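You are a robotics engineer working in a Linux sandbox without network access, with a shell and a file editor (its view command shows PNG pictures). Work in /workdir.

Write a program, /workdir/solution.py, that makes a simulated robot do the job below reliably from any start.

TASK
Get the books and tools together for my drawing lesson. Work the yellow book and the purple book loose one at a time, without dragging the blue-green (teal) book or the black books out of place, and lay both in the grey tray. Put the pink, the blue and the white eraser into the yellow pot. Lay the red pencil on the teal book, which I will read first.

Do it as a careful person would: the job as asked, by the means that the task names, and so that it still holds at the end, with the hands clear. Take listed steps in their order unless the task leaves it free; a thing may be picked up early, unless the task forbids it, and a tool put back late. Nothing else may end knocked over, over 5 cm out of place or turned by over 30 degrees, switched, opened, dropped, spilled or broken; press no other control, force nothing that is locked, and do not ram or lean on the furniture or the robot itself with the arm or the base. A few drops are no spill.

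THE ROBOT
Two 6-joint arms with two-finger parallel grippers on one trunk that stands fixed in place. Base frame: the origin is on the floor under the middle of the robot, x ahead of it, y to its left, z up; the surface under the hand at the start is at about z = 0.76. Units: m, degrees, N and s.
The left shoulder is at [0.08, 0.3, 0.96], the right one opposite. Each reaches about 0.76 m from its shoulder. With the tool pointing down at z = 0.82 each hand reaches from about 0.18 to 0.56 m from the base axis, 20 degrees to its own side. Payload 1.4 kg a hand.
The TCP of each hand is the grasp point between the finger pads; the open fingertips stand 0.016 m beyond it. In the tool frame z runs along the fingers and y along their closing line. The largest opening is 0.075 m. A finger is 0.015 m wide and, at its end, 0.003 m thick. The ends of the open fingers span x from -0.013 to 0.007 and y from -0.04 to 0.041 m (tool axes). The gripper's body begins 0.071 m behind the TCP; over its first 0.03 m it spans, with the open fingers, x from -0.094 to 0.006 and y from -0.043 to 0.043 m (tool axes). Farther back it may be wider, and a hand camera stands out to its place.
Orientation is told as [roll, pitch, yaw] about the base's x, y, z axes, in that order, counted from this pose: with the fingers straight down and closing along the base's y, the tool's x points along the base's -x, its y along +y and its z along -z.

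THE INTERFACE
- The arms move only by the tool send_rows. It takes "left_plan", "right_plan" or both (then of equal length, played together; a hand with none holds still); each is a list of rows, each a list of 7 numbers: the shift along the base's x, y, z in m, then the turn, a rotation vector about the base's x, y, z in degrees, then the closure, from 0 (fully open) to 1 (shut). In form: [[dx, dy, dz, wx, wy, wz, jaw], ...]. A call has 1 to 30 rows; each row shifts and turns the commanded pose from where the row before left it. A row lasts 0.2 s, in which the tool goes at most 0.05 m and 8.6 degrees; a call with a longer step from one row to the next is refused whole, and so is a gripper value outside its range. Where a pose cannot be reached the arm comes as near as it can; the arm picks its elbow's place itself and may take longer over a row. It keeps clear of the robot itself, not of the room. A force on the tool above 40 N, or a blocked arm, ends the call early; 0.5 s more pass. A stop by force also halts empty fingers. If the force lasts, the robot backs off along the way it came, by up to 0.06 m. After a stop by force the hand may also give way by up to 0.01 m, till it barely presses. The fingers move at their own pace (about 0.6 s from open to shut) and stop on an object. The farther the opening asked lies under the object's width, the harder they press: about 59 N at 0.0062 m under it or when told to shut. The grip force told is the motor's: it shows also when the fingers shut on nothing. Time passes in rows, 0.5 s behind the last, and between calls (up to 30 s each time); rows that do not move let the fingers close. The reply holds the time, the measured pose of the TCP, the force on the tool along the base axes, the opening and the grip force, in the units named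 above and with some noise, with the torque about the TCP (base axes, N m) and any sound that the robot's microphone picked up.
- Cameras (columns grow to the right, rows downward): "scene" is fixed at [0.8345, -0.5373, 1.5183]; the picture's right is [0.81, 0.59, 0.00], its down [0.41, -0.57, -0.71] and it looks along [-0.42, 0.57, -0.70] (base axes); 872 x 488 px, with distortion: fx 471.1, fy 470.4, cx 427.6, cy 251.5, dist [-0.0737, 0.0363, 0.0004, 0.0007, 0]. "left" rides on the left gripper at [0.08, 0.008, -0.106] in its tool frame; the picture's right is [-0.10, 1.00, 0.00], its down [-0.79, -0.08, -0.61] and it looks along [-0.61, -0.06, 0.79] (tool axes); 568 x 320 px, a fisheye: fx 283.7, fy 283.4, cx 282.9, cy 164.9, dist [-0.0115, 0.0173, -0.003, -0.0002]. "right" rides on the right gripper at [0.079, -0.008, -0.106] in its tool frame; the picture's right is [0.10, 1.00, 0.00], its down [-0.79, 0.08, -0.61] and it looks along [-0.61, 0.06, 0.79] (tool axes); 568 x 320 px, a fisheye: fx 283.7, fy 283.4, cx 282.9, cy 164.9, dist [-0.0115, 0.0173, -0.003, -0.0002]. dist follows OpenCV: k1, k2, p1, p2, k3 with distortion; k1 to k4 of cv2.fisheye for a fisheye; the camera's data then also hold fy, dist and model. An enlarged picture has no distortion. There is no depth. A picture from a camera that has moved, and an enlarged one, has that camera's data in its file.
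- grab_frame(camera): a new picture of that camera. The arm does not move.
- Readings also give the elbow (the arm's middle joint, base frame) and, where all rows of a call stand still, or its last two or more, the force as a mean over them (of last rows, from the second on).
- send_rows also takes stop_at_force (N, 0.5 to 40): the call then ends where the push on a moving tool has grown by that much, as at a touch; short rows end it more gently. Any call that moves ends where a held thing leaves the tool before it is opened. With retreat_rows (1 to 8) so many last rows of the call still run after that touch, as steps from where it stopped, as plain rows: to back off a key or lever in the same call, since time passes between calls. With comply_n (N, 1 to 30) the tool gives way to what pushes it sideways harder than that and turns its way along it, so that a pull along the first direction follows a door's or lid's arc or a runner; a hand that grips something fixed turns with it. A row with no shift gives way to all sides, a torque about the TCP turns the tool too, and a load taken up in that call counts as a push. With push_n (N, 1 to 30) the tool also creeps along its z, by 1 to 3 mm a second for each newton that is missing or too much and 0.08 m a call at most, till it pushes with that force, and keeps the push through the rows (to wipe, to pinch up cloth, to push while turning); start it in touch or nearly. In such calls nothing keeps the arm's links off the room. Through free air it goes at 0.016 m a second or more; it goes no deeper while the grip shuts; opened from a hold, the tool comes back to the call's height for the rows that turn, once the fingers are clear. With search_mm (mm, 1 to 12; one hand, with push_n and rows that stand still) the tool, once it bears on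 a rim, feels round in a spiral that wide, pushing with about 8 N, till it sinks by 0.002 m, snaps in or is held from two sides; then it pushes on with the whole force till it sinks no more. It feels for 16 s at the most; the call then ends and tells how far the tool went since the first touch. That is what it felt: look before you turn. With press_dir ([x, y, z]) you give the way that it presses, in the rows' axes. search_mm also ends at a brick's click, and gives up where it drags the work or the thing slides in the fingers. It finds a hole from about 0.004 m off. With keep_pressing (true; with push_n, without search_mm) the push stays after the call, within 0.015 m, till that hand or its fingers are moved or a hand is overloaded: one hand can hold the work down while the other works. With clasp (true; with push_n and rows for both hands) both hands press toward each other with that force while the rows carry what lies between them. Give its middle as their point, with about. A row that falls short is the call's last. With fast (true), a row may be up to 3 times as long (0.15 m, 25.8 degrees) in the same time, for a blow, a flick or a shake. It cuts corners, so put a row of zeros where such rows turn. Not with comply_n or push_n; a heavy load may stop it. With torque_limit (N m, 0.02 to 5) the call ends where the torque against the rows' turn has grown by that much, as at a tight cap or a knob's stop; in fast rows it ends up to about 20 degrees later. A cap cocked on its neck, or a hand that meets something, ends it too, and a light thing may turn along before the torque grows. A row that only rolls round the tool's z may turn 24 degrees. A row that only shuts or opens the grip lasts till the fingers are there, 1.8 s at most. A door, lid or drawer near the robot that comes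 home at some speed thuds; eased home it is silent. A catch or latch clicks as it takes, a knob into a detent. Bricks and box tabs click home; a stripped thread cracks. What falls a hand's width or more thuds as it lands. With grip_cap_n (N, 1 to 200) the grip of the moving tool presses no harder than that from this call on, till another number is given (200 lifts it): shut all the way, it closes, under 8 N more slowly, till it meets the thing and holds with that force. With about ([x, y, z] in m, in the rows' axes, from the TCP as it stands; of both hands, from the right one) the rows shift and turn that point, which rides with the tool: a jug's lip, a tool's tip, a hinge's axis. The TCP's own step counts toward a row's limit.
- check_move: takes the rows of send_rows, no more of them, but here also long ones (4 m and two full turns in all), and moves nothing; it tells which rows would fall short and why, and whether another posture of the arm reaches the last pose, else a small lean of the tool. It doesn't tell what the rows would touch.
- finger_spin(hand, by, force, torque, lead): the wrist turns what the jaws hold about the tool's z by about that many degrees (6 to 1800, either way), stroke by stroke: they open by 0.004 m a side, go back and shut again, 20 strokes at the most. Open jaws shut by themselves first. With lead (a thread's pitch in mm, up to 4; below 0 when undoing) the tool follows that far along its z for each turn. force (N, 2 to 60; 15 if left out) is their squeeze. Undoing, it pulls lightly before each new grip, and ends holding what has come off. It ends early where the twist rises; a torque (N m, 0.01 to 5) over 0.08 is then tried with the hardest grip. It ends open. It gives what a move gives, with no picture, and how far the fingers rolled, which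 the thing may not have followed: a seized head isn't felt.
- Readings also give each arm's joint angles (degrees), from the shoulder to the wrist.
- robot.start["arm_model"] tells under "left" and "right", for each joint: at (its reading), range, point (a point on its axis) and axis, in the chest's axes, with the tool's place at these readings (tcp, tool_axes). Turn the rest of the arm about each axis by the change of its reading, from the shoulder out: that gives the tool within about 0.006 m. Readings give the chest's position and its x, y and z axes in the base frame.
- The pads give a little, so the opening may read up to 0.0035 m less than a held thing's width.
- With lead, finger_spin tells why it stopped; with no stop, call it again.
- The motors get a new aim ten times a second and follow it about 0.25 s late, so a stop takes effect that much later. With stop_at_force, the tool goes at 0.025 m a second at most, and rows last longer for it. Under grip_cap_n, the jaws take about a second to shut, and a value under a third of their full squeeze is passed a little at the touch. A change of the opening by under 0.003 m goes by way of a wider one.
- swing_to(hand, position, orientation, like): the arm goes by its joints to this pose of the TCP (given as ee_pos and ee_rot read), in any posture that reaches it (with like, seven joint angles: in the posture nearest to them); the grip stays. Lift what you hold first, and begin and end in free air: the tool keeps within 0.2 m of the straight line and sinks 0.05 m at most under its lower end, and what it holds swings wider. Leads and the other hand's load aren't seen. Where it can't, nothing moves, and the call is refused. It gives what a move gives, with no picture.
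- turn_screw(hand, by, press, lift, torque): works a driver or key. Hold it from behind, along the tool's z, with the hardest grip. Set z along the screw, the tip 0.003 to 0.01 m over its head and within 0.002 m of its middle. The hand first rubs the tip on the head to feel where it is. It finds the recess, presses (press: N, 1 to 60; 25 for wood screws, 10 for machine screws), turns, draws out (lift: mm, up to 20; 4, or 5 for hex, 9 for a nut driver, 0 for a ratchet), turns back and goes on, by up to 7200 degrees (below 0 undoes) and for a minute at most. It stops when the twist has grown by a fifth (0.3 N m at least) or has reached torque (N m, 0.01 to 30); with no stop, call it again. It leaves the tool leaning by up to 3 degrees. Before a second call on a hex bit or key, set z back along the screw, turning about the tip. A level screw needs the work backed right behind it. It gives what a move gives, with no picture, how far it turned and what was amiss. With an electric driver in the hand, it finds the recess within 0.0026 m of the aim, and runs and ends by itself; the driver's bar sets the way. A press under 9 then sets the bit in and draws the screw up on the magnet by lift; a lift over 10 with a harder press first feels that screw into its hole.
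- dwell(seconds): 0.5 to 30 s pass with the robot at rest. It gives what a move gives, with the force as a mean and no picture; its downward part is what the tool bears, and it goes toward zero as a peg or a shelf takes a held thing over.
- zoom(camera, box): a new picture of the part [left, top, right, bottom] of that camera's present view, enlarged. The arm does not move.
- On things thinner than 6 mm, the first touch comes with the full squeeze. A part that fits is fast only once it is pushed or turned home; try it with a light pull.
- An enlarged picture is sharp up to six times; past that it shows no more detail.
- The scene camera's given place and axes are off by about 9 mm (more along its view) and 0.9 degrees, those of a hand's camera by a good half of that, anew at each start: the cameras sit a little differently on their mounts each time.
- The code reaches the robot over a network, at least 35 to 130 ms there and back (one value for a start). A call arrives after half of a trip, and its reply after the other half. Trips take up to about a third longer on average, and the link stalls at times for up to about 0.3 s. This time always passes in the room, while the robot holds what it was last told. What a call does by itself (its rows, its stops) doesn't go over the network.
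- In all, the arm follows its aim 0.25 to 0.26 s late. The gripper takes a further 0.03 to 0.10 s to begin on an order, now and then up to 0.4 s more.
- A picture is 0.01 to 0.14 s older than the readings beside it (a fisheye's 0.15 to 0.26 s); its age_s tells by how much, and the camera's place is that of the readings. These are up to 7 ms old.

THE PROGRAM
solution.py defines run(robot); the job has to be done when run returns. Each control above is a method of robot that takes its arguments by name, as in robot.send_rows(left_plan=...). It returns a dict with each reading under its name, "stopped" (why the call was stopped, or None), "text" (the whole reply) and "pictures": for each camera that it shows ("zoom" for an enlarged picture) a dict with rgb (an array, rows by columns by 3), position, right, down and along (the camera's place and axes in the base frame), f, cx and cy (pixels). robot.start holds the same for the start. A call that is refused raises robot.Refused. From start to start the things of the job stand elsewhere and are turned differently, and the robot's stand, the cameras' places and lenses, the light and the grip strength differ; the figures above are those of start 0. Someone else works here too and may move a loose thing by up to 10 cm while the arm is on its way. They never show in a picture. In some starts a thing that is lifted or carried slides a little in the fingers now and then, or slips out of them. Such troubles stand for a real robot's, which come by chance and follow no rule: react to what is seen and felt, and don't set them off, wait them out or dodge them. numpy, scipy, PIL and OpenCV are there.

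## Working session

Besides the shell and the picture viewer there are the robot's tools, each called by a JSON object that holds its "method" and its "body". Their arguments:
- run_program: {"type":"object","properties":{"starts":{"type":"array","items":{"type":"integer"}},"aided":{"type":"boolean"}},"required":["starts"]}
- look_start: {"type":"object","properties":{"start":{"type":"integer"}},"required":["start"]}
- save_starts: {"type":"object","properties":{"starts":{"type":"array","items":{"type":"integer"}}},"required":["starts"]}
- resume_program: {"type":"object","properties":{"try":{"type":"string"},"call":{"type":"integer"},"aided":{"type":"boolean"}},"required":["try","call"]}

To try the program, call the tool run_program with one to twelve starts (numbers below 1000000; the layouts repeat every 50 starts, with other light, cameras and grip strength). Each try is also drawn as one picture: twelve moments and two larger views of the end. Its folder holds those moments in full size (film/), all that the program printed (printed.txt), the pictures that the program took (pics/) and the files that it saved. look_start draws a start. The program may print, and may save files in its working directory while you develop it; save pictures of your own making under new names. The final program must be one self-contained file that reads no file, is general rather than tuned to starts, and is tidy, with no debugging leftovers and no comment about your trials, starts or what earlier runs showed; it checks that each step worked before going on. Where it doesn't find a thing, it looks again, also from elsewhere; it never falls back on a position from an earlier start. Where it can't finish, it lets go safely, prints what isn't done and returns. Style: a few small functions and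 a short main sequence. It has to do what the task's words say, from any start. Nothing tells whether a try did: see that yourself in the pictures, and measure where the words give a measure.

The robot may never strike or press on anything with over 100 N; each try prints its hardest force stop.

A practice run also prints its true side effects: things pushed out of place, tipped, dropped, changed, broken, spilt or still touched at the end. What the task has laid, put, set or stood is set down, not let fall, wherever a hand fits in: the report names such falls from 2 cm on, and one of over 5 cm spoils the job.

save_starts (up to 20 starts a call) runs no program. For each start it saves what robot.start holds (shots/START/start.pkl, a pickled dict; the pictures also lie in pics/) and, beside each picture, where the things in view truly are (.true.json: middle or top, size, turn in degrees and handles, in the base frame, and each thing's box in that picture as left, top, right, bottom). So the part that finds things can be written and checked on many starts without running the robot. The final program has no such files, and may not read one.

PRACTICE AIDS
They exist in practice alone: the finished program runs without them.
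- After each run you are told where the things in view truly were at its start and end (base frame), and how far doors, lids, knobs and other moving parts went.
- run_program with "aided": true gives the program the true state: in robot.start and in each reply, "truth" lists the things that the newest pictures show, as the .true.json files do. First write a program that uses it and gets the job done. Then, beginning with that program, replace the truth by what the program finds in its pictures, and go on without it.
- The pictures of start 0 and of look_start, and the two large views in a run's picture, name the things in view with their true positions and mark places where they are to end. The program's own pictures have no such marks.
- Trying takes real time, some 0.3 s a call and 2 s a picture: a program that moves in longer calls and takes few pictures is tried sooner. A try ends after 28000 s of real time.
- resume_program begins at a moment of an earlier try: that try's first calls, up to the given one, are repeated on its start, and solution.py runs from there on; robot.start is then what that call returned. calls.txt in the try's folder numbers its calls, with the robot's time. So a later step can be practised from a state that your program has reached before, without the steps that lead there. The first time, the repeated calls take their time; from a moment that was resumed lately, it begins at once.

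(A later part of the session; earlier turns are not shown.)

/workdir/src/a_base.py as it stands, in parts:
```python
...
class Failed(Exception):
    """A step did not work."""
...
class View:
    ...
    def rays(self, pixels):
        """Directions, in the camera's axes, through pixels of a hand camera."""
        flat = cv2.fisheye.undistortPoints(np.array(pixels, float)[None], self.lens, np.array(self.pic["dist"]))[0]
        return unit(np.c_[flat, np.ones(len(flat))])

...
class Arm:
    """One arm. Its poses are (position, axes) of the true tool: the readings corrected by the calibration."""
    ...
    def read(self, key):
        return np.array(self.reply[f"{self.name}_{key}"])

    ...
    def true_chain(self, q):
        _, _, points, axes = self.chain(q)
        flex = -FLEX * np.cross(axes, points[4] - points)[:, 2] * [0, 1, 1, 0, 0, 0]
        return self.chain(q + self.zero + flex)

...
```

{"method": "run_program", "body": {"starts": [0,2,3,4,7,8,11,12,22,28,38,39], "aided": true}}

```text
start 0: the program ran to its end; ended at 64 s after 60 calls; force stops 0; side effects: none; picture: runs/012_start0/film.png
truly, at the start (base frame, m): book middle [0.57, 0.272, 0.913], turned 5.0 degrees; drawing tray middle [0.62, -0.05, 0.792], turned 0.0 degrees; book middle [0.59, 0.272, 0.879], turned 5.0 degrees; big eraser middle [0.33, 0.046, 0.766], turned -16.0 degrees; pencil pot middle [0.399, -0.067, 0.81], turned 50.0 degrees; eraser middle [0.392, -0.332, 0.766], turned 15.0 degrees; small eraser middle [0.373, -0.264, 0.765], turned 102.0 degrees; two B pencil middle [0.338, 0.145, 0.764], turned 162.0 degrees; book middle [0.61, 0.28, 0.845], turned 5.0 degrees; book middle [0.63, 0.276, 0.811], turned 5.0 degrees; book middle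 [0.63, 0.28, 0.777], turned 5.0 degrees; soft pencil middle [0.645, -0.335, 0.764], turned 3.0 degrees; hard pencil middle [0.65, -0.3, 0.764], turned -8.0 degrees; shavings drawer middle [0.716, -0.465, 0.781], slid to 0.0 (shut 0.0, open 0.05); sharpener crank middle [0.72, -0.534, 0.819], turned to 0.0 degrees (shut 0.0, open 360.0)
truly, at the end (base frame, m): book middle [0.57, 0.272, 0.913], turned 5.0 degrees; drawing tray middle [0.62, -0.05, 0.792], turned 0.0 degrees; book middle [0.59, 0.272, 0.879], turned 5.0 degrees; big eraser middle [0.33, 0.046, 0.766], turned -16.0 degrees; pencil pot middle [0.399, -0.067, 0.81], turned 50.0 degrees; eraser middle [0.392, -0.332, 0.766], turned 15.0 degrees; small eraser middle [0.373, -0.264, 0.765], turned 102.0 degrees; two B pencil middle [0.338, 0.145, 0.764], turned 162.0 degrees; book middle [0.61, 0.28, 0.845], turned 5.0 degrees; book middle [0.63, 0.276, 0.811], turned 5.0 degrees; book middle [0.63, 0.28, 0.777], turned 5.0 degrees
truly, parts that move: shavings drawer slides from 0 (shut) to 50 (open) mm: 0 at the start, 0 to 0 on the way, 0 at the end; sharpener crank turns from 0 (shut) to 360 (open) degrees: 0 at the start, 0 to 0 on the way, 0 at the end; eraser drawer slides from 0 (shut) to 320 (open) mm: 0 at the start, 0 to 0 on the way, 0 at the end; instrument drawer slides from 0 (shut) to 320 (open) mm: 0 at the start, 0 to 0 on the way, 0 at the end; lamp head turns from -25 (shut) to 20 (open) degrees: 0 at the start, 0 to 0 on the way, 0 at the end
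cpu 1

start 2: the program ran to its end; ended at 65 s after 60 calls; force stops 0; side effects: none; picture: runs/012_start2/film.png
truly, at the start (base frame, m): book middle [0.62, 0.172, 0.913], turned 5.0 degrees; drawing tray middle [0.724, -0.122, 0.792], turned -86.0 degrees; book middle [0.64, 0.172, 0.879], turned 5.0 degrees; big eraser middle [0.454, -0.039, 0.766], turned 112.0 degrees; pencil pot middle [0.419, -0.189, 0.81], turned -161.0 degrees; eraser middle [0.47, -0.274, 0.766], turned -170.0 degrees; small eraser middle [0.403, -0.395, 0.765], turned 84.0 degrees; two B pencil middle [0.37, 0.039, 0.764], turned -55.0 degrees; book middle [0.66, 0.18, 0.845], turned 5.0 degrees; book middle [0.68, 0.176, 0.811], turned 5.0 degrees; book middle [0.68, 0.18, 0.777], turned 5.0 degrees; hard pencil middle [0.7, -0.4, 0.764], turned -8.0 degrees; soft pencil middle [0.695, -0.435, 0.764], turned 3.0 degrees
truly, at the end (base frame, m): book middle [0.62, 0.172, 0.913], turned 5.0 degrees; drawing tray middle [0.724, -0.122, 0.792], turned -86.0 degrees; book middle [0.64, 0.172, 0.879], turned 5.0 degrees; big eraser middle [0.454, -0.039, 0.766], turned 112.0 degrees; pencil pot middle [0.419, -0.189, 0.81], turned -161.0 degrees; eraser middle [0.47, -0.274, 0.766], turned -170.0 degrees; small eraser middle [0.403, -0.395, 0.765], turned 84.0 degrees; two B pencil middle [0.37, 0.039, 0.764], turned -55.0 degrees; book middle [0.66, 0.18, 0.845], turned 5.0 degrees; book middle [0.68, 0.176, 0.811], turned 5.0 degrees; book middle [0.68, 0.18, 0.777], turned 5.0 degrees
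truly, parts that move: eraser drawer slides from 0 (shut) to 320 (open) mm: 0 at the start, 0 to 0 on the way, 0 at the end; instrument drawer slides from 0 (shut) to 320 (open) mm: 0 at the start, 0 to 0 on the way, 0 at the end; lamp head turns from -25 (shut) to 20 (open) degrees: 0 at the start, 0 to 0 on the way, 0 at the end; lamp switch turns from -10 (shut) to 10 (open) degrees: 10 at the start, 10 to 10 on the way, 10 at the end
cpu 1

start 3: the program ran to its end; ended at 61 s after 60 calls; force stops 0; side effects: none; picture: runs/012_start3/film.png
truly, at the start (base frame, m): book middle [0.57, 0.222, 0.913], turned 5.0 degrees; drawing tray middle [0.62, -0.1, 0.792], turned 0.0 degrees; book middle [0.59, 0.222, 0.879], turned 5.0 degrees; big eraser middle [0.344, 0.03, 0.766], turned -171.0 degrees; pencil pot middle [0.439, -0.168, 0.81], turned 180.0 degrees; eraser middle [0.397, -0.253, 0.766], turned -133.0 degrees; small eraser middle [0.327, -0.169, 0.765], turned -135.0 degrees; two B pencil middle [0.332, 0.106, 0.764], turned -149.0 degrees; book middle [0.61, 0.23, 0.845], turned 5.0 degrees; eraser drawer middle [0.497, -0.257, 0.659], slid to 0.0 (shut 0.0, open 0.32); book middle [0.63, 0.226, 0.811], turned 5.0 degrees; book middle [0.63, 0.23, 0.777], turned 5.0 degrees; hard pencil middle [0.65, -0.35, 0.764], turned -8.0 degrees; soft pencil middle [0.645, -0.385, 0.764], turned 3.0 degrees; instrument drawer middle [0.497, 0.15, 0.659], slid to 0.0 (shut 0.0, open 0.32); pencil drawer middle [0.497, 0.557, 0.659], slid to 0.0 (shut 0.0, open 0.32)
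truly, at the end (base frame, m): book middle [0.57, 0.222, 0.913], turned 5.0 degrees; drawing tray middle [0.62, -0.1, 0.792], turned 0.0 degrees; book middle [0.59, 0.222, 0.879], turned 5.0 degrees; big eraser middle [0.344, 0.03, 0.766], turned -171.0 degrees; pencil pot middle [0.439, -0.168, 0.81], turned 180.0 degrees; eraser middle [0.397, -0.253, 0.766], turned -133.0 degrees; small eraser middle [0.327, -0.169, 0.765], turned -135.0 degrees; two B pencil middle [0.332, 0.106, 0.764], turned -149.0 degrees; book middle [0.61, 0.23, 0.845], turned 5.0 degrees; book middle [0.63, 0.226, 0.811], turned 5.0 degrees; book middle [0.63, 0.23, 0.777], turned 5.0 degrees; instrument drawer middle [0.497, 0.15, 0.659], slid to 0.0 (shut 0.0, open 0.32); pencil drawer middle [0.497, 0.557, 0.659], slid to 0.0 (shut 0.0, open 0.32)
truly, parts that move: eraser drawer slides from 0 (shut) to 320 (open) mm: 0 at the start, 0 to 0 on the way, 0 at the end; instrument drawer slides from 0 (shut) to 320 (open) mm: 0 at the start, 0 to 0 on the way, 0 at the end; pencil drawer slides from 0 (shut) to 320 (open) mm: 0 at the start, 0 to 0 on the way, 0 at the end; shavings drawer slides from 0 (shut) to 50 (open) mm: 0 at the start, 0 to 0 on the way, 0 at the end; sharpener crank turns from 0 (shut) to 360 (open) degrees: 0 at the start, 0 to 0 on the way, 0 at the end; lamp head turns from -25 (shut) to 20 (open) degrees: 0 at the start, 0 to 0 on the way, 0 at the end
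cpu 1

start 4: the program ran to its end; ended at 64 s after 60 calls; force stops 0; side effects: none; picture: runs/012_start4/film.png
truly, at the start (base frame, m): book middle [0.62, 0.172, 0.913], turned 5.0 degrees; drawing tray middle [0.65, -0.175, 0.792], turned 179.0 degrees; book middle [0.64, 0.172, 0.879], turned 5.0 degrees; big eraser middle [0.502, 0.075, 0.766], turned -58.0 degrees; pencil pot middle [0.431, -0.199, 0.81], turned 142.0 degrees; eraser middle [0.517, -0.427, 0.766], turned -177.0 degrees; small eraser middle [0.426, -0.438, 0.765], turned -29.0 degrees; two B pencil middle [0.402, -0.072, 0.764], turned 19.0 degrees; book middle [0.66, 0.18, 0.845], turned 5.0 degrees; book middle [0.68, 0.176, 0.811], turned 5.0 degrees; book middle [0.68, 0.18, 0.777], turned 5.0 degrees; hard pencil middle [0.7, -0.4, 0.764], turned -8.0 degrees; soft pencil middle [0.695, -0.435, 0.764], turned 3.0 degrees
truly, at the end (base frame, m): book middle [0.62, 0.172, 0.913], turned 5.0 degrees; drawing tray middle [0.65, -0.175, 0.792], turned 179.0 degrees; book middle [0.64, 0.172, 0.879], turned 5.0 degrees; big eraser middle [0.502, 0.075, 0.766], turned -58.0 degrees; pencil pot middle [0.431, -0.199, 0.81], turned 142.0 degrees; eraser middle [0.517, -0.427, 0.766], turned -177.0 degrees; small eraser middle [0.426, -0.438, 0.765], turned -29.0 degrees; two B pencil middle [0.402, -0.072, 0.764], turned 19.0 degrees; book middle [0.66, 0.18, 0.845], turned 5.0 degrees; book middle [0.68, 0.176, 0.811], turned 5.0 degrees; book middle [0.68, 0.18, 0.777], turned 5.0 degrees
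truly, parts that move: eraser drawer slides from 0 (shut) to 320 (open) mm: 0 at the start, 0 to 0 on the way, 0 at the end; instrument drawer slides from 0 (shut) to 320 (open) mm: 0 at the start, 0 to 0 on the way, 0 at the end; lamp head turns from -25 (shut) to 20 (open) degrees: 0 at the start, 0 to 0 on the way, 0 at the end; lamp switch turns from -10 (shut) to 10 (open) degrees: 10 at the start, 10 to 10 on the way, 10 at the end
cpu 1

start 7: the program ran to its end; ended at 62 s after 60 calls; force stops 0; side effects: none; picture: runs/012_start7/film.png
truly, at the start (base frame, m): book middle [0.52, 0.172, 0.913], turned 5.0 degrees; drawing tray middle [0.613, -0.14, 0.792], turned -87.0 degrees; book middle [0.54, 0.172, 0.879], turned 5.0 degrees; big eraser middle [0.312, 0.049, 0.766], turned -171.0 degrees; pencil pot middle [0.352, -0.149, 0.81], turned 175.0 degrees; eraser middle [0.336, -0.431, 0.766], turned 85.0 degrees; small eraser middle [0.411, -0.328, 0.765], turned 19.0 degrees; two B pencil middle [0.252, -0.019, 0.764], turned -92.0 degrees; book middle [0.56, 0.18, 0.845], turned 5.0 degrees; hard pencil middle [0.6, -0.4, 0.764], turned -8.0 degrees; soft pencil middle [0.595, -0.435, 0.764], turned 3.0 degrees; book middle [0.58, 0.176, 0.811], turned 5.0 degrees; book middle [0.58, 0.18, 0.777], turned 5.0 degrees; shavings drawer middle [0.666, -0.565, 0.781], slid to 0.0 (shut 0.0, open 0.05); colour pencil middle [0.79, -0.335, 0.764], turned 1.0 degrees; colour pencil middle [0.8, -0.3, 0.764], turned -2.0 degrees
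truly, at the end (base frame, m): book middle [0.52, 0.172, 0.913], turned 5.0 degrees; drawing tray middle [0.613, -0.14, 0.792], turned -87.0 degrees; book middle [0.54, 0.172, 0.879], turned 5.0 degrees; big eraser middle [0.312, 0.049, 0.766], turned -171.0 degrees; pencil pot middle [0.352, -0.149, 0.81], turned 175.0 degrees; eraser middle [0.336, -0.431, 0.766], turned 85.0 degrees; small eraser middle [0.411, -0.328, 0.765], turned 19.0 degrees; two B pencil middle [0.252, -0.019, 0.764], turned -92.0 degrees; book middle [0.56, 0.18, 0.845], turned 5.0 degrees; book middle [0.58, 0.176, 0.811], turned 5.0 degrees; book middle [0.58, 0.18, 0.777], turned 5.0 degrees; lamp head middle [0.6, 0.714, 1.061], turned to 0.0 degrees (shut -25.0, open 20.0)
truly, parts that move: shavings drawer slides from 0 (shut) to 50 (open) mm: 0 at the start, 0 to 0 on the way, 0 at the end; lamp switch turns from -10 (shut) to 10 (open) degrees: 10 at the start, 10 to 10 on the way, 10 at the end; lamp head turns from -25 (shut) to 20 (open) degrees: 0 at the start, 0 to 0 on the way, 0 at the end; sharpener crank turns from 0 (shut) to 360 (open) degrees: 0 at the start, 0 to 0 on the way, 0 at the end; eraser drawer slides from 0 (shut) to 320 (open) mm: 0 at the start, 0 to 0 on the way, 0 at the end; pencil drawer slides from 0 (shut) to 320 (open) mm: 0 at the start, 0 to 0 on the way, 0 at the end
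cpu 1

start 8: the program ran to its end; ended at 62 s after 60 calls; force stops 0; side effects: none; picture: runs/012_start8/film.png
truly, at the start (base frame, m): book middle [0.62, 0.222, 0.913], turned 5.0 degrees; drawing tray middle [0.714, -0.07, 0.792], turned -87.0 degrees; book middle [0.64, 0.222, 0.879], turned 5.0 degrees; big eraser middle [0.459, -0.022, 0.766], turned -31.0 degrees; pencil pot middle [0.421, -0.154, 0.81], turned -30.0 degrees; eraser middle [0.45, -0.37, 0.766], turned 101.0 degrees; small eraser middle [0.393, -0.291, 0.765], turned -128.0 degrees; two B pencil middle [0.37, 0.025, 0.764], turned 51.0 degrees; book middle [0.66, 0.23, 0.845], turned 5.0 degrees; book middle [0.68, 0.226, 0.811], turned 5.0 degrees; book middle [0.68, 0.23, 0.777], turned 5.0 degrees; hard pencil middle [0.7, -0.35, 0.764], turned -8.0 degrees; soft pencil middle [0.695, -0.385, 0.764], turned 3.0 degrees; shavings drawer middle [0.766, -0.515, 0.781], slid to 0.0 (shut 0.0, open 0.05)
truly, at the end (base frame, m): book middle [0.62, 0.222, 0.913], turned 5.0 degrees; drawing tray middle [0.714, -0.07, 0.792], turned -87.0 degrees; book middle [0.64, 0.222, 0.879], turned 5.0 degrees; big eraser middle [0.459, -0.022, 0.766], turned -31.0 degrees; pencil pot middle [0.421, -0.154, 0.81], turned -30.0 degrees; eraser middle [0.45, -0.37, 0.766], turned 101.0 degrees; small eraser middle [0.393, -0.291, 0.765], turned -128.0 degrees; two B pencil middle [0.37, 0.025, 0.764], turned 51.0 degrees; book middle [0.66, 0.23, 0.845], turned 5.0 degrees; book middle [0.68, 0.226, 0.811], turned 5.0 degrees; book middle [0.68, 0.23, 0.777], turned 5.0 degrees
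truly, parts that move: shavings drawer slides from 0 (shut) to 50 (open) mm: 0 at the start, 0 to 0 on the way, 0 at the end; eraser drawer slides from 0 (shut) to 320 (open) mm: 0 at the start, 0 to 0 on the way, 0 at the end; instrument drawer slides from 0 (shut) to 320 (open) mm: 0 at the start, 0 to 0 on the way, 0 at the end; lamp switch turns from -10 (shut) to 10 (open) degrees: 10 at the start, 10 to 10 on the way, 10 at the end
cpu 1

start 11: the program ran to its end; ended at 61 s after 60 calls; force stops 0; side effects: none; picture: runs/012_start11/film.png
truly, at the start (base frame, m): book middle [0.62, 0.272, 0.913], turned 5.0 degrees; drawing tray middle [0.67, -0.05, 0.792], turned 0.0 degrees; book middle [0.64, 0.272, 0.879], turned 5.0 degrees; big eraser middle [0.373, 0.037, 0.766], turned -4.0 degrees; pencil pot middle [0.393, -0.147, 0.81], turned -177.0 degrees; eraser middle [0.491, -0.151, 0.766], turned 18.0 degrees; small eraser middle [0.433, -0.288, 0.765], turned 157.0 degrees; two B pencil middle [0.468, 0.164, 0.764], turned 51.0 degrees; book middle [0.66, 0.28, 0.845], turned 5.0 degrees; book middle [0.68, 0.276, 0.811], turned 5.0 degrees; book middle [0.68, 0.28, 0.777], turned 5.0 degrees; soft pencil middle [0.695, -0.335, 0.764], turned 3.0 degrees; hard pencil middle [0.7, -0.3, 0.764], turned -8.0 degrees; shavings drawer middle [0.766, -0.465, 0.781], slid to 0.0 (shut 0.0, open 0.05)
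truly, at the end (base frame, m): book middle [0.62, 0.272, 0.913], turned 5.0 degrees; drawing tray middle [0.67, -0.05, 0.792], turned 0.0 degrees; book middle [0.64, 0.272, 0.879], turned 5.0 degrees; big eraser middle [0.373, 0.037, 0.766], turned -4.0 degrees; pencil pot middle [0.393, -0.147, 0.81], turned -177.0 degrees; eraser middle [0.491, -0.151, 0.766], turned 18.0 degrees; small eraser middle [0.433, -0.288, 0.765], turned 157.0 degrees; two B pencil middle [0.468, 0.164, 0.764], turned 51.0 degrees; book middle [0.66, 0.28, 0.845], turned 5.0 degrees; book middle [0.68, 0.276, 0.811], turned 5.0 degrees; book middle [0.68, 0.28, 0.777], turned 5.0 degrees
truly, parts that move: shavings drawer slides from 0 (shut) to 50 (open) mm: 0 at the start, 0 to 0 on the way, 0 at the end; eraser drawer slides from 0 (shut) to 320 (open) mm: 0 at the start, 0 to 0 on the way, 0 at the end; sharpener crank turns from 0 (shut) to 360 (open) degrees: 0 at the start, 0 to 0 on the way, 0 at the end; instrument drawer slides from 0 (shut) to 320 (open) mm: 0 at the start, 0 to 0 on the way, 0 at the end; lamp head turns from -25 (shut) to 20 (open) degrees: 0 at the start, 0 to 0 on the way, 0 at the end
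cpu 1

start 12: the program ran to its end; ended at 63 s after 60 calls; force stops 0; side effects: none; picture: runs/012_start12/film.png
truly, at the start (base frame, m): book middle [0.57, 0.272, 0.913], turned 5.0 degrees; drawing tray middle [0.62, -0.05, 0.792], turned 0.0 degrees; book middle [0.59, 0.272, 0.879], turned 5.0 degrees; big eraser middle [0.431, -0.056, 0.766], turned 99.0 degrees; pencil pot middle [0.402, -0.193, 0.81], turned 73.0 degrees; eraser middle [0.36, -0.29, 0.766], turned 83.0 degrees; small eraser middle [0.306, -0.291, 0.765], turned -119.0 degrees; two B pencil middle [0.431, 0.159, 0.764], turned -65.0 degrees; book middle [0.61, 0.28, 0.845], turned 5.0 degrees; soft pencil middle [0.645, -0.335, 0.764], turned 3.0 degrees; hard pencil middle [0.65, -0.3, 0.764], turned -8.0 degrees; shavings drawer middle [0.716, -0.465, 0.781], slid to 0.0 (shut 0.0, open 0.05); book middle [0.63, 0.276, 0.811], turned 5.0 degrees; lamp switch middle [0.618, 0.807, 0.793], turned to 10.0 degrees (shut -10.0, open 10.0); book middle [0.63, 0.28, 0.777], turned 5.0 degrees
truly, at the end (base frame, m): book middle [0.57, 0.272, 0.913], turned 5.0 degrees; drawing tray middle [0.62, -0.05, 0.792], turned 0.0 degrees; book middle [0.59, 0.272, 0.879], turned 5.0 degrees; big eraser middle [0.431, -0.056, 0.766], turned 99.0 degrees; pencil pot middle [0.402, -0.193, 0.81], turned 73.0 degrees; eraser middle [0.36, -0.29, 0.766], turned 83.0 degrees; small eraser middle [0.306, -0.291, 0.765], turned -119.0 degrees; two B pencil middle [0.431, 0.159, 0.764], turned -65.0 degrees; book middle [0.61, 0.28, 0.845], turned 5.0 degrees; book middle [0.63, 0.276, 0.811], turned 5.0 degrees; book middle [0.63, 0.28, 0.777], turned 5.0 degrees
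truly, parts that move: shavings drawer slides from 0 (shut) to 50 (open) mm: 0 at the start, 0 to 0 on the way, 0 at the end; lamp switch turns from -10 (shut) to 10 (open) degrees: 10 at the start, 10 to 10 on the way, 10 at the end; eraser drawer slides from 0 (shut) to 320 (open) mm: 0 at the start, 0 to 0 on the way, 0 at the end; sharpener crank turns from 0 (shut) to 360 (open) degrees: 0 at the start, 0 to 0 on the way, 0 at the end; instrument drawer slides from 0 (shut) to 320 (open) mm: 0 at the start, 0 to 0 on the way, 0 at the end
cpu 1

start 22: the program ran to its end; ended at 59 s after 60 calls; force stops 0; side effects: none; picture: runs/012_start22/film.png
truly, at the start (base frame, m): book middle [0.57, 0.222, 0.913], turned 5.0 degrees; drawing tray middle [0.677, -0.044, 0.792], turned 92.0 degrees; book middle [0.59, 0.222, 0.879], turned 5.0 degrees; big eraser middle [0.421, 0.084, 0.766], turned 167.0 degrees; pencil pot middle [0.357, -0.173, 0.81], turned -139.0 degrees; eraser middle [0.428, -0.356, 0.766], turned -160.0 degrees; small eraser middle [0.372, -0.354, 0.765], turned -130.0 degrees; two B pencil middle [0.419, 0.014, 0.764], turned -6.0 degrees; book middle [0.61, 0.23, 0.845], turned 5.0 degrees; book middle [0.63, 0.226, 0.811], turned 5.0 degrees; book middle [0.63, 0.23, 0.777], turned 5.0 degrees; hard pencil middle [0.65, -0.35, 0.764], turned -8.0 degrees; soft pencil middle [0.645, -0.385, 0.764], turned 3.0 degrees; shavings drawer middle [0.716, -0.515, 0.781], slid to 0.0 (shut 0.0, open 0.05); sharpener crank middle [0.72, -0.584, 0.819], turned to 0.0 degrees (shut 0.0, open 360.0)
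truly, at the end (base frame, m): book middle [0.57, 0.222, 0.913], turned 5.0 degrees; drawing tray middle [0.677, -0.044, 0.792], turned 92.0 degrees; book middle [0.59, 0.222, 0.879], turned 5.0 degrees; big eraser middle [0.421, 0.084, 0.766], turned 167.0 degrees; pencil pot middle [0.357, -0.173, 0.81], turned -139.0 degrees; eraser middle [0.428, -0.356, 0.766], turned -160.0 degrees; small eraser middle [0.372, -0.354, 0.765], turned -130.0 degrees; two B pencil middle [0.419, 0.014, 0.764], turned -6.0 degrees; book middle [0.61, 0.23, 0.845], turned 5.0 degrees; book middle [0.63, 0.226, 0.811], turned 5.0 degrees; book middle [0.63, 0.23, 0.777], turned 5.0 degrees
truly, parts that move: shavings drawer slides from 0 (shut) to 50 (open) mm: 0 at the start, 0 to 0 on the way, 0 at the end; sharpener crank turns from 0 (shut) to 360 (open) degrees: 0 at the start, 0 to 0 on the way, 0 at the end; eraser drawer slides from 0 (shut) to 320 (open) mm: 0 at the start, 0 to 0 on the way, 0 at the end; instrument drawer slides from 0 (shut) to 320 (open) mm: 0 at the start, 0 to 0 on the way, 0 at the end; lamp head turns from -25 (shut) to 20 (open) degrees: 0 at the start, 0 to 0 on the way, 0 at the end; lamp switch turns from -10 (shut) to 10 (open) degrees: 10 at the start, 10 to 10 on the way, 10 at the end; pencil drawer slides from 0 (shut) to 320 (open) mm: 0 at the start, 0 to 0 on the way, 0 at the end
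cpu 1

start 28: the program ran to its end; ended at 62 s after 60 calls; force stops 0; side effects: none; picture: runs/012_start28/film.png
truly, at the start (base frame, m): book middle [0.52, 0.222, 0.913], turned 5.0 degrees; drawing tray middle [0.545, -0.076, 0.792], turned -179.0 degrees; book middle [0.54, 0.222, 0.879], turned 5.0 degrees; big eraser middle [0.372, 0.062, 0.766], turned -90.0 degrees; pencil pot middle [0.299, -0.181, 0.81], turned 3.0 degrees; eraser middle [0.39, -0.213, 0.766], turned -86.0 degrees; small eraser middle [0.424, -0.321, 0.765], turned -155.0 degrees; two B pencil middle [0.285, -0.015, 0.764], turned 96.0 degrees; book middle [0.56, 0.23, 0.845], turned 5.0 degrees; hard pencil middle [0.6, -0.35, 0.764], turned -8.0 degrees; soft pencil middle [0.595, -0.385, 0.764], turned 3.0 degrees; book middle [0.58, 0.226, 0.811], turned 5.0 degrees; book middle [0.58, 0.23, 0.777], turned 5.0 degrees; shavings drawer middle [0.666, -0.515, 0.781], slid to 0.0 (shut 0.0, open 0.05); sharpener crank middle [0.67, -0.584, 0.819], turned to 0.0 degrees (shut 0.0, open 360.0); colour pencil middle [0.79, -0.285, 0.764], turned 1.0 degrees
truly, at the end (base frame, m): book middle [0.52, 0.222, 0.913], turned 5.0 degrees; drawing tray middle [0.545, -0.076, 0.792], turned -179.0 degrees; book middle [0.54, 0.222, 0.879], turned 5.0 degrees; big eraser middle [0.372, 0.062, 0.766], turned -90.0 degrees; pencil pot middle [0.299, -0.181, 0.81], turned 3.0 degrees; eraser middle [0.39, -0.213, 0.766], turned -86.0 degrees; small eraser middle [0.424, -0.321, 0.765], turned -155.0 degrees; two B pencil middle [0.285, -0.015, 0.764], turned 96.0 degrees; book middle [0.56, 0.23, 0.845], turned 5.0 degrees; book middle [0.58, 0.226, 0.811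], turned 5.0 degrees; book middle [0.58, 0.23, 0.777], turned 5.0 degrees
truly, parts that move: shavings drawer slides from 0 (shut) to 50 (open) mm: 0 at the start, 0 to 0 on the way, 0 at the end; sharpener crank turns from 0 (shut) to 360 (open) degrees: 0 at the start, 0 to 0 on the way, 0 at the end; eraser drawer slides from 0 (shut) to 320 (open) mm: 0 at the start, 0 to 0 on the way, 0 at the end; instrument drawer slides from 0 (shut) to 320 (open) mm: 0 at the start, 0 to 0 on the way, 0 at the end
cpu 1

start 38: the program ran to its end; ended at 66 s after 60 calls; force stops 0; side effects: none; picture: runs/012_start38/film.png
truly, at the start (base frame, m): book middle [0.57, 0.272, 0.913], turned 5.0 degrees; drawing tray middle [0.62, -0.05, 0.792], turned 0.0 degrees; book middle [0.59, 0.272, 0.879], turned 5.0 degrees; big eraser middle [0.469, 0.182, 0.766], turned -36.0 degrees; pencil pot middle [0.413, -0.089, 0.81], turned 162.0 degrees; eraser middle [0.335, -0.298, 0.766], turned 91.0 degrees; small eraser middle [0.372, -0.317, 0.765], turned -73.0 degrees; two B pencil middle [0.41, 0.058, 0.764], turned -26.0 degrees; book middle [0.61, 0.28, 0.845], turned 5.0 degrees; book middle [0.63, 0.276, 0.811], turned 5.0 degrees; book middle [0.63, 0.28, 0.777], turned 5.0 degrees; soft pencil middle [0.645, -0.335, 0.764], turned 3.0 degrees; hard pencil middle [0.65, -0.3, 0.764], turned -8.0 degrees; shavings drawer middle [0.716, -0.465, 0.781], slid to 0.0 (shut 0.0, open 0.05); sharpener crank middle [0.72, -0.534, 0.819], turned to 0.0 degrees (shut 0.0, open 360.0)
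truly, at the end (base frame, m): book middle [0.57, 0.272, 0.913], turned 5.0 degrees; drawing tray middle [0.62, -0.05, 0.792], turned 0.0 degrees; book middle [0.59, 0.272, 0.879], turned 5.0 degrees; big eraser middle [0.469, 0.182, 0.766], turned -36.0 degrees; pencil pot middle [0.413, -0.089, 0.81], turned 162.0 degrees; eraser middle [0.335, -0.298, 0.766], turned 91.0 degrees; small eraser middle [0.372, -0.317, 0.765], turned -73.0 degrees; two B pencil middle [0.41, 0.058, 0.764], turned -26.0 degrees; book middle [0.61, 0.28, 0.845], turned 5.0 degrees; book middle [0.63, 0.276, 0.811], turned 5.0 degrees; book middle [0.63, 0.28, 0.777], turned 5.0 degrees
truly, parts that move: shavings drawer slides from 0 (shut) to 50 (open) mm: 0 at the start, 0 to 0 on the way, 0 at the end; sharpener crank turns from 0 (shut) to 360 (open) degrees: 0 at the start, 0 to 0 on the way, 0 at the end; eraser drawer slides from 0 (shut) to 320 (open) mm: 0 at the start, 0 to 0 on the way, 0 at the end; instrument drawer slides from 0 (shut) to 320 (open) mm: 0 at the start, 0 to 0 on the way, 0 at the end; lamp head turns from -25 (shut) to 20 (open) degrees: 0 at the start, 0 to 0 on the way, 0 at the end
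cpu 1

start 39: the program ran to its end; ended at 63 s after 60 calls; force stops 0; side effects: none; picture: runs/012_start39/film.png
truly, at the start (base frame, m): book middle [0.57, 0.172, 0.913], turned 5.0 degrees; drawing tray middle [0.674, -0.129, 0.792], turned 84.0 degrees; book middle [0.59, 0.172, 0.879], turned 5.0 degrees; big eraser middle [0.434, 0.007, 0.766], turned -109.0 degrees; pencil pot middle [0.385, -0.199, 0.81], turned 52.0 degrees; eraser middle [0.378, -0.305, 0.766], turned -16.0 degrees; small eraser middle [0.354, -0.411, 0.765], turned -106.0 degrees; two B pencil middle [0.33, -0.032, 0.764], turned 66.0 degrees; book middle [0.61, 0.18, 0.845], turned 5.0 degrees; book middle [0.63, 0.176, 0.811], turned 5.0 degrees; book middle [0.63, 0.18, 0.777], turned 5.0 degrees; hard pencil middle [0.65, -0.4, 0.764], turned -8.0 degrees; soft pencil middle [0.645, -0.435, 0.764], turned 3.0 degrees; shavings drawer middle [0.716, -0.565, 0.781], slid to 0.0 (shut 0.0, open 0.05)
truly, at the end (base frame, m): book middle [0.57, 0.172, 0.913], turned 5.0 degrees; drawing tray middle [0.674, -0.129, 0.792], turned 84.0 degrees; book middle [0.59, 0.172, 0.879], turned 5.0 degrees; big eraser middle [0.434, 0.007, 0.766], turned -109.0 degrees; pencil pot middle [0.385, -0.199, 0.81], turned 52.0 degrees; eraser middle [0.378, -0.305, 0.766], turned -16.0 degrees; small eraser middle [0.354, -0.411, 0.765], turned -106.0 degrees; two B pencil middle [0.33, -0.032, 0.764], turned 66.0 degrees; book middle [0.61, 0.18, 0.845], turned 5.0 degrees; book middle [0.63, 0.176, 0.811], turned 5.0 degrees; book middle [0.63, 0.18, 0.777], turned 5.0 degrees
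truly, parts that move: shavings drawer slides from 0 (shut) to 50 (open) mm: 0 at the start, 0 to 0 on the way, 0 at the end; eraser drawer slides from 0 (shut) to 320 (open) mm: 0 at the start, 0 to 0 on the way, 0 at the end; instrument drawer slides from 0 (shut) to 320 (open) mm: 0 at the start, 0 to 0 on the way, 0 at the end; lamp head turns from -25 (shut) to 20 (open) degrees: 0 at the start, 0 to 0 on the way, 0 at the end; lamp switch turns from -10 (shut) to 10 (open) degrees: 10 at the start, 10 to 10 on the way, 10 at the end; pencil drawer slides from 0 (shut) to 320 (open) mm: 0 at the start, 0 to 0 on the way, 0 at the end
cpu 1
```

```bash
cd /workdir && cat > dev/ld.py <<'E'
import pickle,glob,json,numpy as np,cv2,sys
np.set_printoptions(precision=3,suppress=True,linewidth=200)
class Fake:
    def __init__(s,start): s.start=start
def load(d):
    L=pickle.load(open(d+'/log.pkl','rb')); shots={'left':[],'right':[]}; truth={}
    for i,(k,a,r) in enumerate(L):
        if k=='grab_frame' and a['camera']!='scene':
            n=a['camera']; p=L[i-1][2]
            shots[n].append((r['pictures'][n],np.delete(p[n+'_joint angles'],2),np.array(p[n+'_grip_width'])))
    return L,shots
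def gam(i,g=0.6): return (255*(i[...,::-1]/255.)**g).astype('uint8')
def mont(ims,cols,out,sc=1):
    ims=[cv2.resize(i,None,fx=sc,fy=sc,interpolation=cv2.INTER_AREA if sc<1 else cv2.INTER_CUBIC) for i in ims]
    h=max(i.shape[0] for i in ims);w=max(i.shape[1] for i in ims)
    ims=[np.pad(i if i.ndim==3 else np.dstack([i]*3),((0,h-i.shape[0]),(0,w-i.shape[1]),(0,0))) for i in ims]
    while len(ims)%cols: ims.append(ims[0]*0)
    cv2.imwrite(out,np.vstack([np.hstack(ims[i:i+cols]) for i in range(0,len(ims),cols)]))
E
python -c "
import sys; sys.path.insert(0,'dev')
from ld import *
L,S=load('runs/012_start2')
mont([gam(s[0]['rgb']) for n in S for s in S[n]],4,'view/a.png',0.8)
print(L[0][2]['truth'].__class__); 
t=L[6][2]; print(L[6][0], t.keys())
for l in L[:12]: print(l[0], 'truth' in l[2])
print(str(L[0][2]['truth'])[:1500])
"
```

```text
<class 'list'>
dwell dict_keys(['stopped', 'text', 't', 'left_ee_pos', 'left_ee_rot', 'left_contact_force', 'left_mean force', 'left_ft_torque', 'left_grip_width', 'left_grasp_force', 'left_joint angles', 'left_elbow', 'right_ee_pos', 'right_ee_rot', 'right_contact_force', 'right_mean force', 'right_ft_torque', 'right_grip_width', 'right_grasp_force', 'right_joint angles', 'right_elbow', 'chest position', 'chest axes', 'truth', 'pictures'])
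start True
send_rows True
send_rows True
dwell True
grab_frame True
send_rows True
dwell True
grab_frame True
send_rows True
dwell True
grab_frame True
send_rows True
[{'name': 'book', 'centre': [0.62, 0.172, 0.913], 'size': [0.034, 0.16, 0.236], 'yaw': 5.0, 'tilt': 90, 'foot_top_z': [0.896, 0.93]}, {'name': 'drawing tray', 'centre': [0.724, -0.122, 0.792], 'size': [0.255, 0.345, 0.065], 'yaw': -86.0, 'tilt': 0, 'foot_top_z': [0.76, 0.825]}, {'name': 'book', 'centre': [0.64, 0.172, 0.879], 'size': [0.034, 0.16, 0.236], 'yaw': 5.0, 'tilt': 90, 'foot_top_z': [0.862, 0.896]}, {'name': 'big eraser', 'centre': [0.454, -0.039, 0.766], 'size': [0.06, 0.023, 0.013], 'yaw': 112.0, 'tilt': 0, 'foot_top_z': [0.76, 0.773]}, {'name': 'pencil pot', 'centre': [0.419, -0.189, 0.81], 'size': [0.082, 0.082, 0.1], 'yaw': -161.0, 'tilt': 0, 'foot_top_z': [0.76, 0.86]}, {'name': 'eraser', 'centre': [0.47, -0.274, 0.766], 'size': [0.042, 0.02, 0.012], 'yaw': -170.0, 'tilt': 0, 'foot_top_z': [0.76, 0.772]}, {'name': 'small eraser', 'centre': [0.403, -0.395, 0.765], 'size': [0.032, 0.018, 0.011], 'yaw': 84.0, 'tilt': 0, 'foot_top_z': [0.76, 0.771]}, {'name': 'two B pencil', 'centre': [0.37, 0.039, 0.764], 'size': [0.122, 0.008, 0.007], 'yaw': -55.0, 'tilt': 0, 'foot_top_z': [0.76, 0.767]}, {'name': 'book', 'centre': [0.66, 0.18, 0.845], 'size': [0.034, 0.16, 0.22], 'yaw': 5.0, 'tilt': 90, 'foot_top_z': [0.828, 0.862]}, {'name': 'book', 'centre': [0.68, 0.176, 0.811], 'size': [0.034, 0.16, 0.228], 'yaw': 5.0, 'tilt': 90, 'foot_top_z': [0.794, 0.828]}, {'name': 'book', 'centre': [0.68, 0.18, 0.777], 'size': [0.034, 0.16, 0.22], 'yaw': 5.0, 'tilt': 90, 'foot_top_z':
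```

View /workdir/view/a.png

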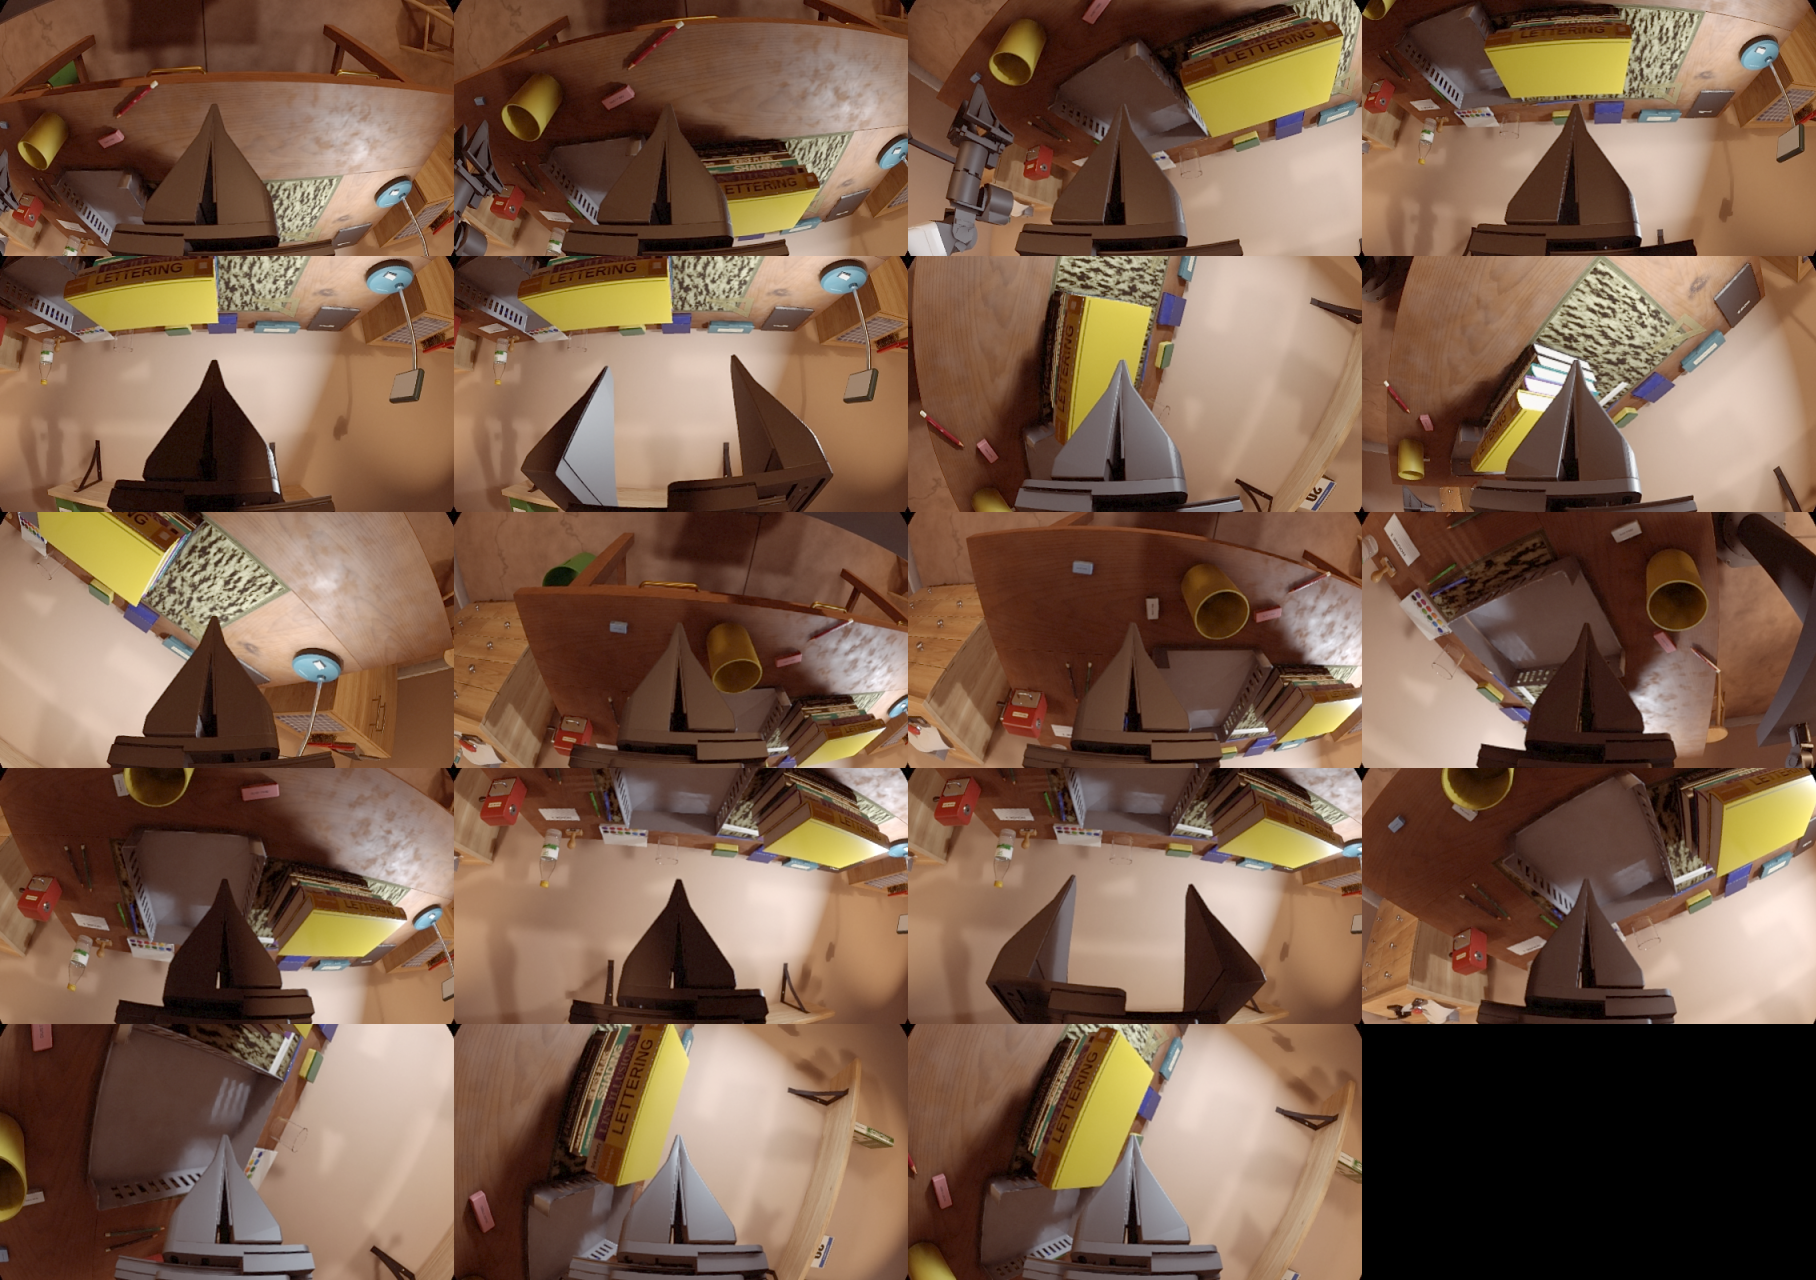

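```bash
cd /workdir && cat > src/b_calib.py <<'E'


# ---------------------------------------------------------------- calibration

def matched_rays(views):
    """Features seen in two views each: the two views' numbers, and the two rays in the cameras' axes."""
    sift, features, matches = cv2.SIFT_create(contrastThreshold=0.02), [], []
    for view in views:
        points, marks = sift.detectAndCompute(np.sqrt(255 * view.rgb.mean(2)).astype(np.uint8), view.clear)
        features.append((view.rays([p.pt for p in points]), marks))
    for i, j in combinations(range(len(views)), 2):
        pairs = cv2.BFMatcher().knnMatch(features[i][1], features[j][1], k=2)
        pairs = [a for a, b in pairs if a.distance < 0.72 * b.distance]
        if len(pairs) >= 20:
            a, b = features[i][0][[p.queryIdx for p in pairs]], features[j][0][[p.trainIdx for p in pairs]]
            good = cv2.findEssentialMat(a[:, :2] / a[:, 2:], b[:, :2] / b[:, 2:], np.eye(3), cv2.RANSAC, 0.999, 0.004)[1]
            if good is not None and good.sum() >= 15:
                matches += [(i, j, a[k], b[k]) for k in np.flatnonzero(good)]
    if len(matches) < 100:
        raise Failed("the hand camera shows too little to calibrate the arm")
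    return [np.array(column) for column in zip(*matches)]


def fingertips(shut, opened):
    """Pixels of the tips, from left to right, of an open finger, the shut pair and the other open finger."""
    change = np.log((opened.rgb + 15.0) / (shut.rgb + 15.0))[80:190, 150:420]
    change = np.linalg.norm(change - np.median(change, axis=(0, 1)), axis=2)
    count, labels, stats, _ = cv2.connectedComponentsWithStats(cv2.medianBlur((change > 0.45).astype(np.uint8), 3))
    tips = []
    for label in 1 + np.argsort(-stats[1:, cv2.CC_STAT_AREA])[:3]:
        rows, columns = np.nonzero(labels == label)
        tips.append((150 + columns[rows < rows.min() + 3].mean(), 80 + rows.min()))
    return sorted(tips)
E
cat > dev/t1.py <<'E'
import sys; sys.path.insert(0,'dev')
from ld import *
exec(open('src/a_base.py').read()+open('src/b_calib.py').read())
ims=[];R={'left':[],'right':[]}
for d in sorted(glob.glob('runs/012_*')):
    L,S=load(d)
    for n in S:
        a=Arm(Fake(L[0][2]),n); v=[a.view(*s) for s in S[n][4:6]]
        t=fingertips(*v); print(d,n,np.round(t,1).ravel(),S[n][4][2],S[n][5][2])
        im=cv2.resize(gam(np.minimum(v[0].rgb,v[1].rgb))[100:170,180:390],None,fx=2,fy=2,interpolation=0)
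        for x,y in t: cv2.circle(im,(int((x-180)*2+1),int((y-100)*2+1)),1,(0,0,255),-1)
        ims.append(im)
        p,rot=a.true_chain(S[n][4][1])[:2]
        R[n].append((rot.T@(v[0].position-p),v[0].rays(t)@v[0].axes.T@rot))
mont(ims,4,'view/a.png')
for n in R:
    for z in (.010,.014,.016):
        P=np.array([o+r*((z-o[2])/r[:,2:]) for o,r in R[n]])*1000
        print(n,z,np.median(P,0)[:,:2].ravel(),P.mean(0)[:,:2].ravel(),P.std(0)[:,:2].ravel())
    print(np.array([o for o,r in R[n]])*1000)
E
python dev/t1.py
```

```text
runs/012_start0 left [203.8 138.  278.3 131.  355.5 125. ] 0.0 0.0748
runs/012_start0 right [190.9 129.  273.7 135.  354.6 142. ] 0.0 0.075
runs/012_start11 left [204.6 134.  278.8 127.  354.5 122. ] 0.0 0.0749
runs/012_start11 right [201.5 145.  279.  151.  355.1 158. ] 0.0 0.075
runs/012_start12 left [203.7 143.  276.3 137.  351.5 131. ] 0.0 0.075
runs/012_start12 right [211.2 117.  284.  123.  354.  130. ] 0.0 0.0749
runs/012_start2 left [189.8 137.  267.1 129.  349.5 123. ] 0.0 0.0748
runs/012_start2 right [205.5 133.  280.2 138.  353.1 144. ] 0.0 0.075
runs/012_start22 left [195.5 150.  270.5 143.  349.5 137. ] 0.0 0.0751
runs/012_start22 right [198.8 129.  277.  134.  353.5 141. ] 0.0 0.0751
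runs/012_start28 left [197.5 134.  277.1 125.  358.6 119. ] 0.0 0.0748
runs/012_start28 right [205.3 133.  282.4 137.  356.7 144. ] 0.0 0.0749
runs/012_start3 left [206.  142.  280.1 135.  356.5 130. ] 0.0 0.0751
runs/012_start3 right [211.3 129.  287.5 134.  361.4 141. ] 0.0 0.0748
runs/012_start38 left [212.5 138.  287.5 131.  363.6 126. ] 0.0 0.075
runs/012_start38 right [220.3 121.  296.2 127.  367.5 135. ] 0.0 0.075
runs/012_start39 left [212. 142. 287. 135. 363. 129.] 0.0 0.0749
runs/012_start39 right [195.6 122.  275.8 127.  354.  135. ] 0.0 0.0749
runs/012_start4 left [209.6 142.  279.5 135.  352.  129. ] 0.0 0.0749
runs/012_start4 right [195.3 129.  272.9 134.  349.5 142. ] 0.0 0.0746
runs/012_start7 left [200.1 142.  276.5 135.  355.5 129. ] 0.0 0.0745
runs/012_start7 right [209.9 128.  289.  134.  364.1 141. ] 0.0 0.0749
runs/012_start8 left [201.3 142.  277.3 134.  356.5 128. ] 0.0 0.075
runs/012_start8 right [199.3 124.  278.4 129.  356.2 137. ] 0.0 0.0748
left 0.01 [  8.218 -38.873   8.495  -1.172   8.671  36.306] [  8.849 -39.266   8.929  -1.502   8.955  36.062] [2.587 3.686 2.692 2.793 2.661 2.325]
left 0.014 [  5.773 -40.478   6.062  -1.482   6.244  37.272] [  6.436 -40.884   6.52   -1.821   6.547  37.035] [2.673 3.802 2.781 2.878 2.748 2.391]
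left 0.016 [  4.55  -41.28    4.845  -1.638   5.031  37.755] [  5.23  -41.692   5.315  -1.98    5.342  37.522] [2.715 3.86  2.825 2.921 2.791 2.424]
[[  78.167    8.635 -105.995]
 [  78.439    7.059 -105.419]
 [  78.913    5.68  -106.559]
 [  78.709    7.691 -105.493]
 [  79.637    9.045 -106.984]
 [  80.215    6.528 -107.251]
 [  78.47     8.618 -106.143]
 [  78.632    8.19  -105.968]
 [  79.156    5.717 -106.234]
 [  79.214    9.583 -106.585]
 [  77.999    7.62  -105.059]
 [  80.236    8.706 -107.621]]
right 0.01 [  8.529 -39.889   8.864  -2.162   8.845  35.795] [  8.577 -39.786   8.764  -1.882   8.636  35.829] [4.079 3.937 4.005 2.829 3.99  2.31 ]
right 0.014 [  6.09  -41.004   6.436  -1.98    6.417  37.259] [  6.138 -40.878   6.332  -1.67    6.2    37.338] [4.216 4.076 4.14  2.929 4.124 2.39 ]
right 0.016 [  4.871 -41.561   5.223  -1.889   5.203  37.99 ] [  4.919 -41.424   5.116  -1.564   4.981  38.092] [4.285 4.145 4.207 2.979 4.192 2.431]
[[  78.893   -8.685 -105.914]
 [  79.847   -8.585 -106.666]
 [  80.427   -8.168 -107.348]
 [  78.865   -8.902 -105.916]
 [  78.937   -6.857 -105.776]
 [  80.529   -6.742 -107.559]
 [  79.198   -8.446 -105.622]
 [  79.024   -8.792 -106.136]
 [  80.428   -8.554 -107.238]
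 [  78.585   -7.462 -105.728]
 [  79.792   -8.978 -106.019]
 [  79.268   -6.294 -105.841]]
```

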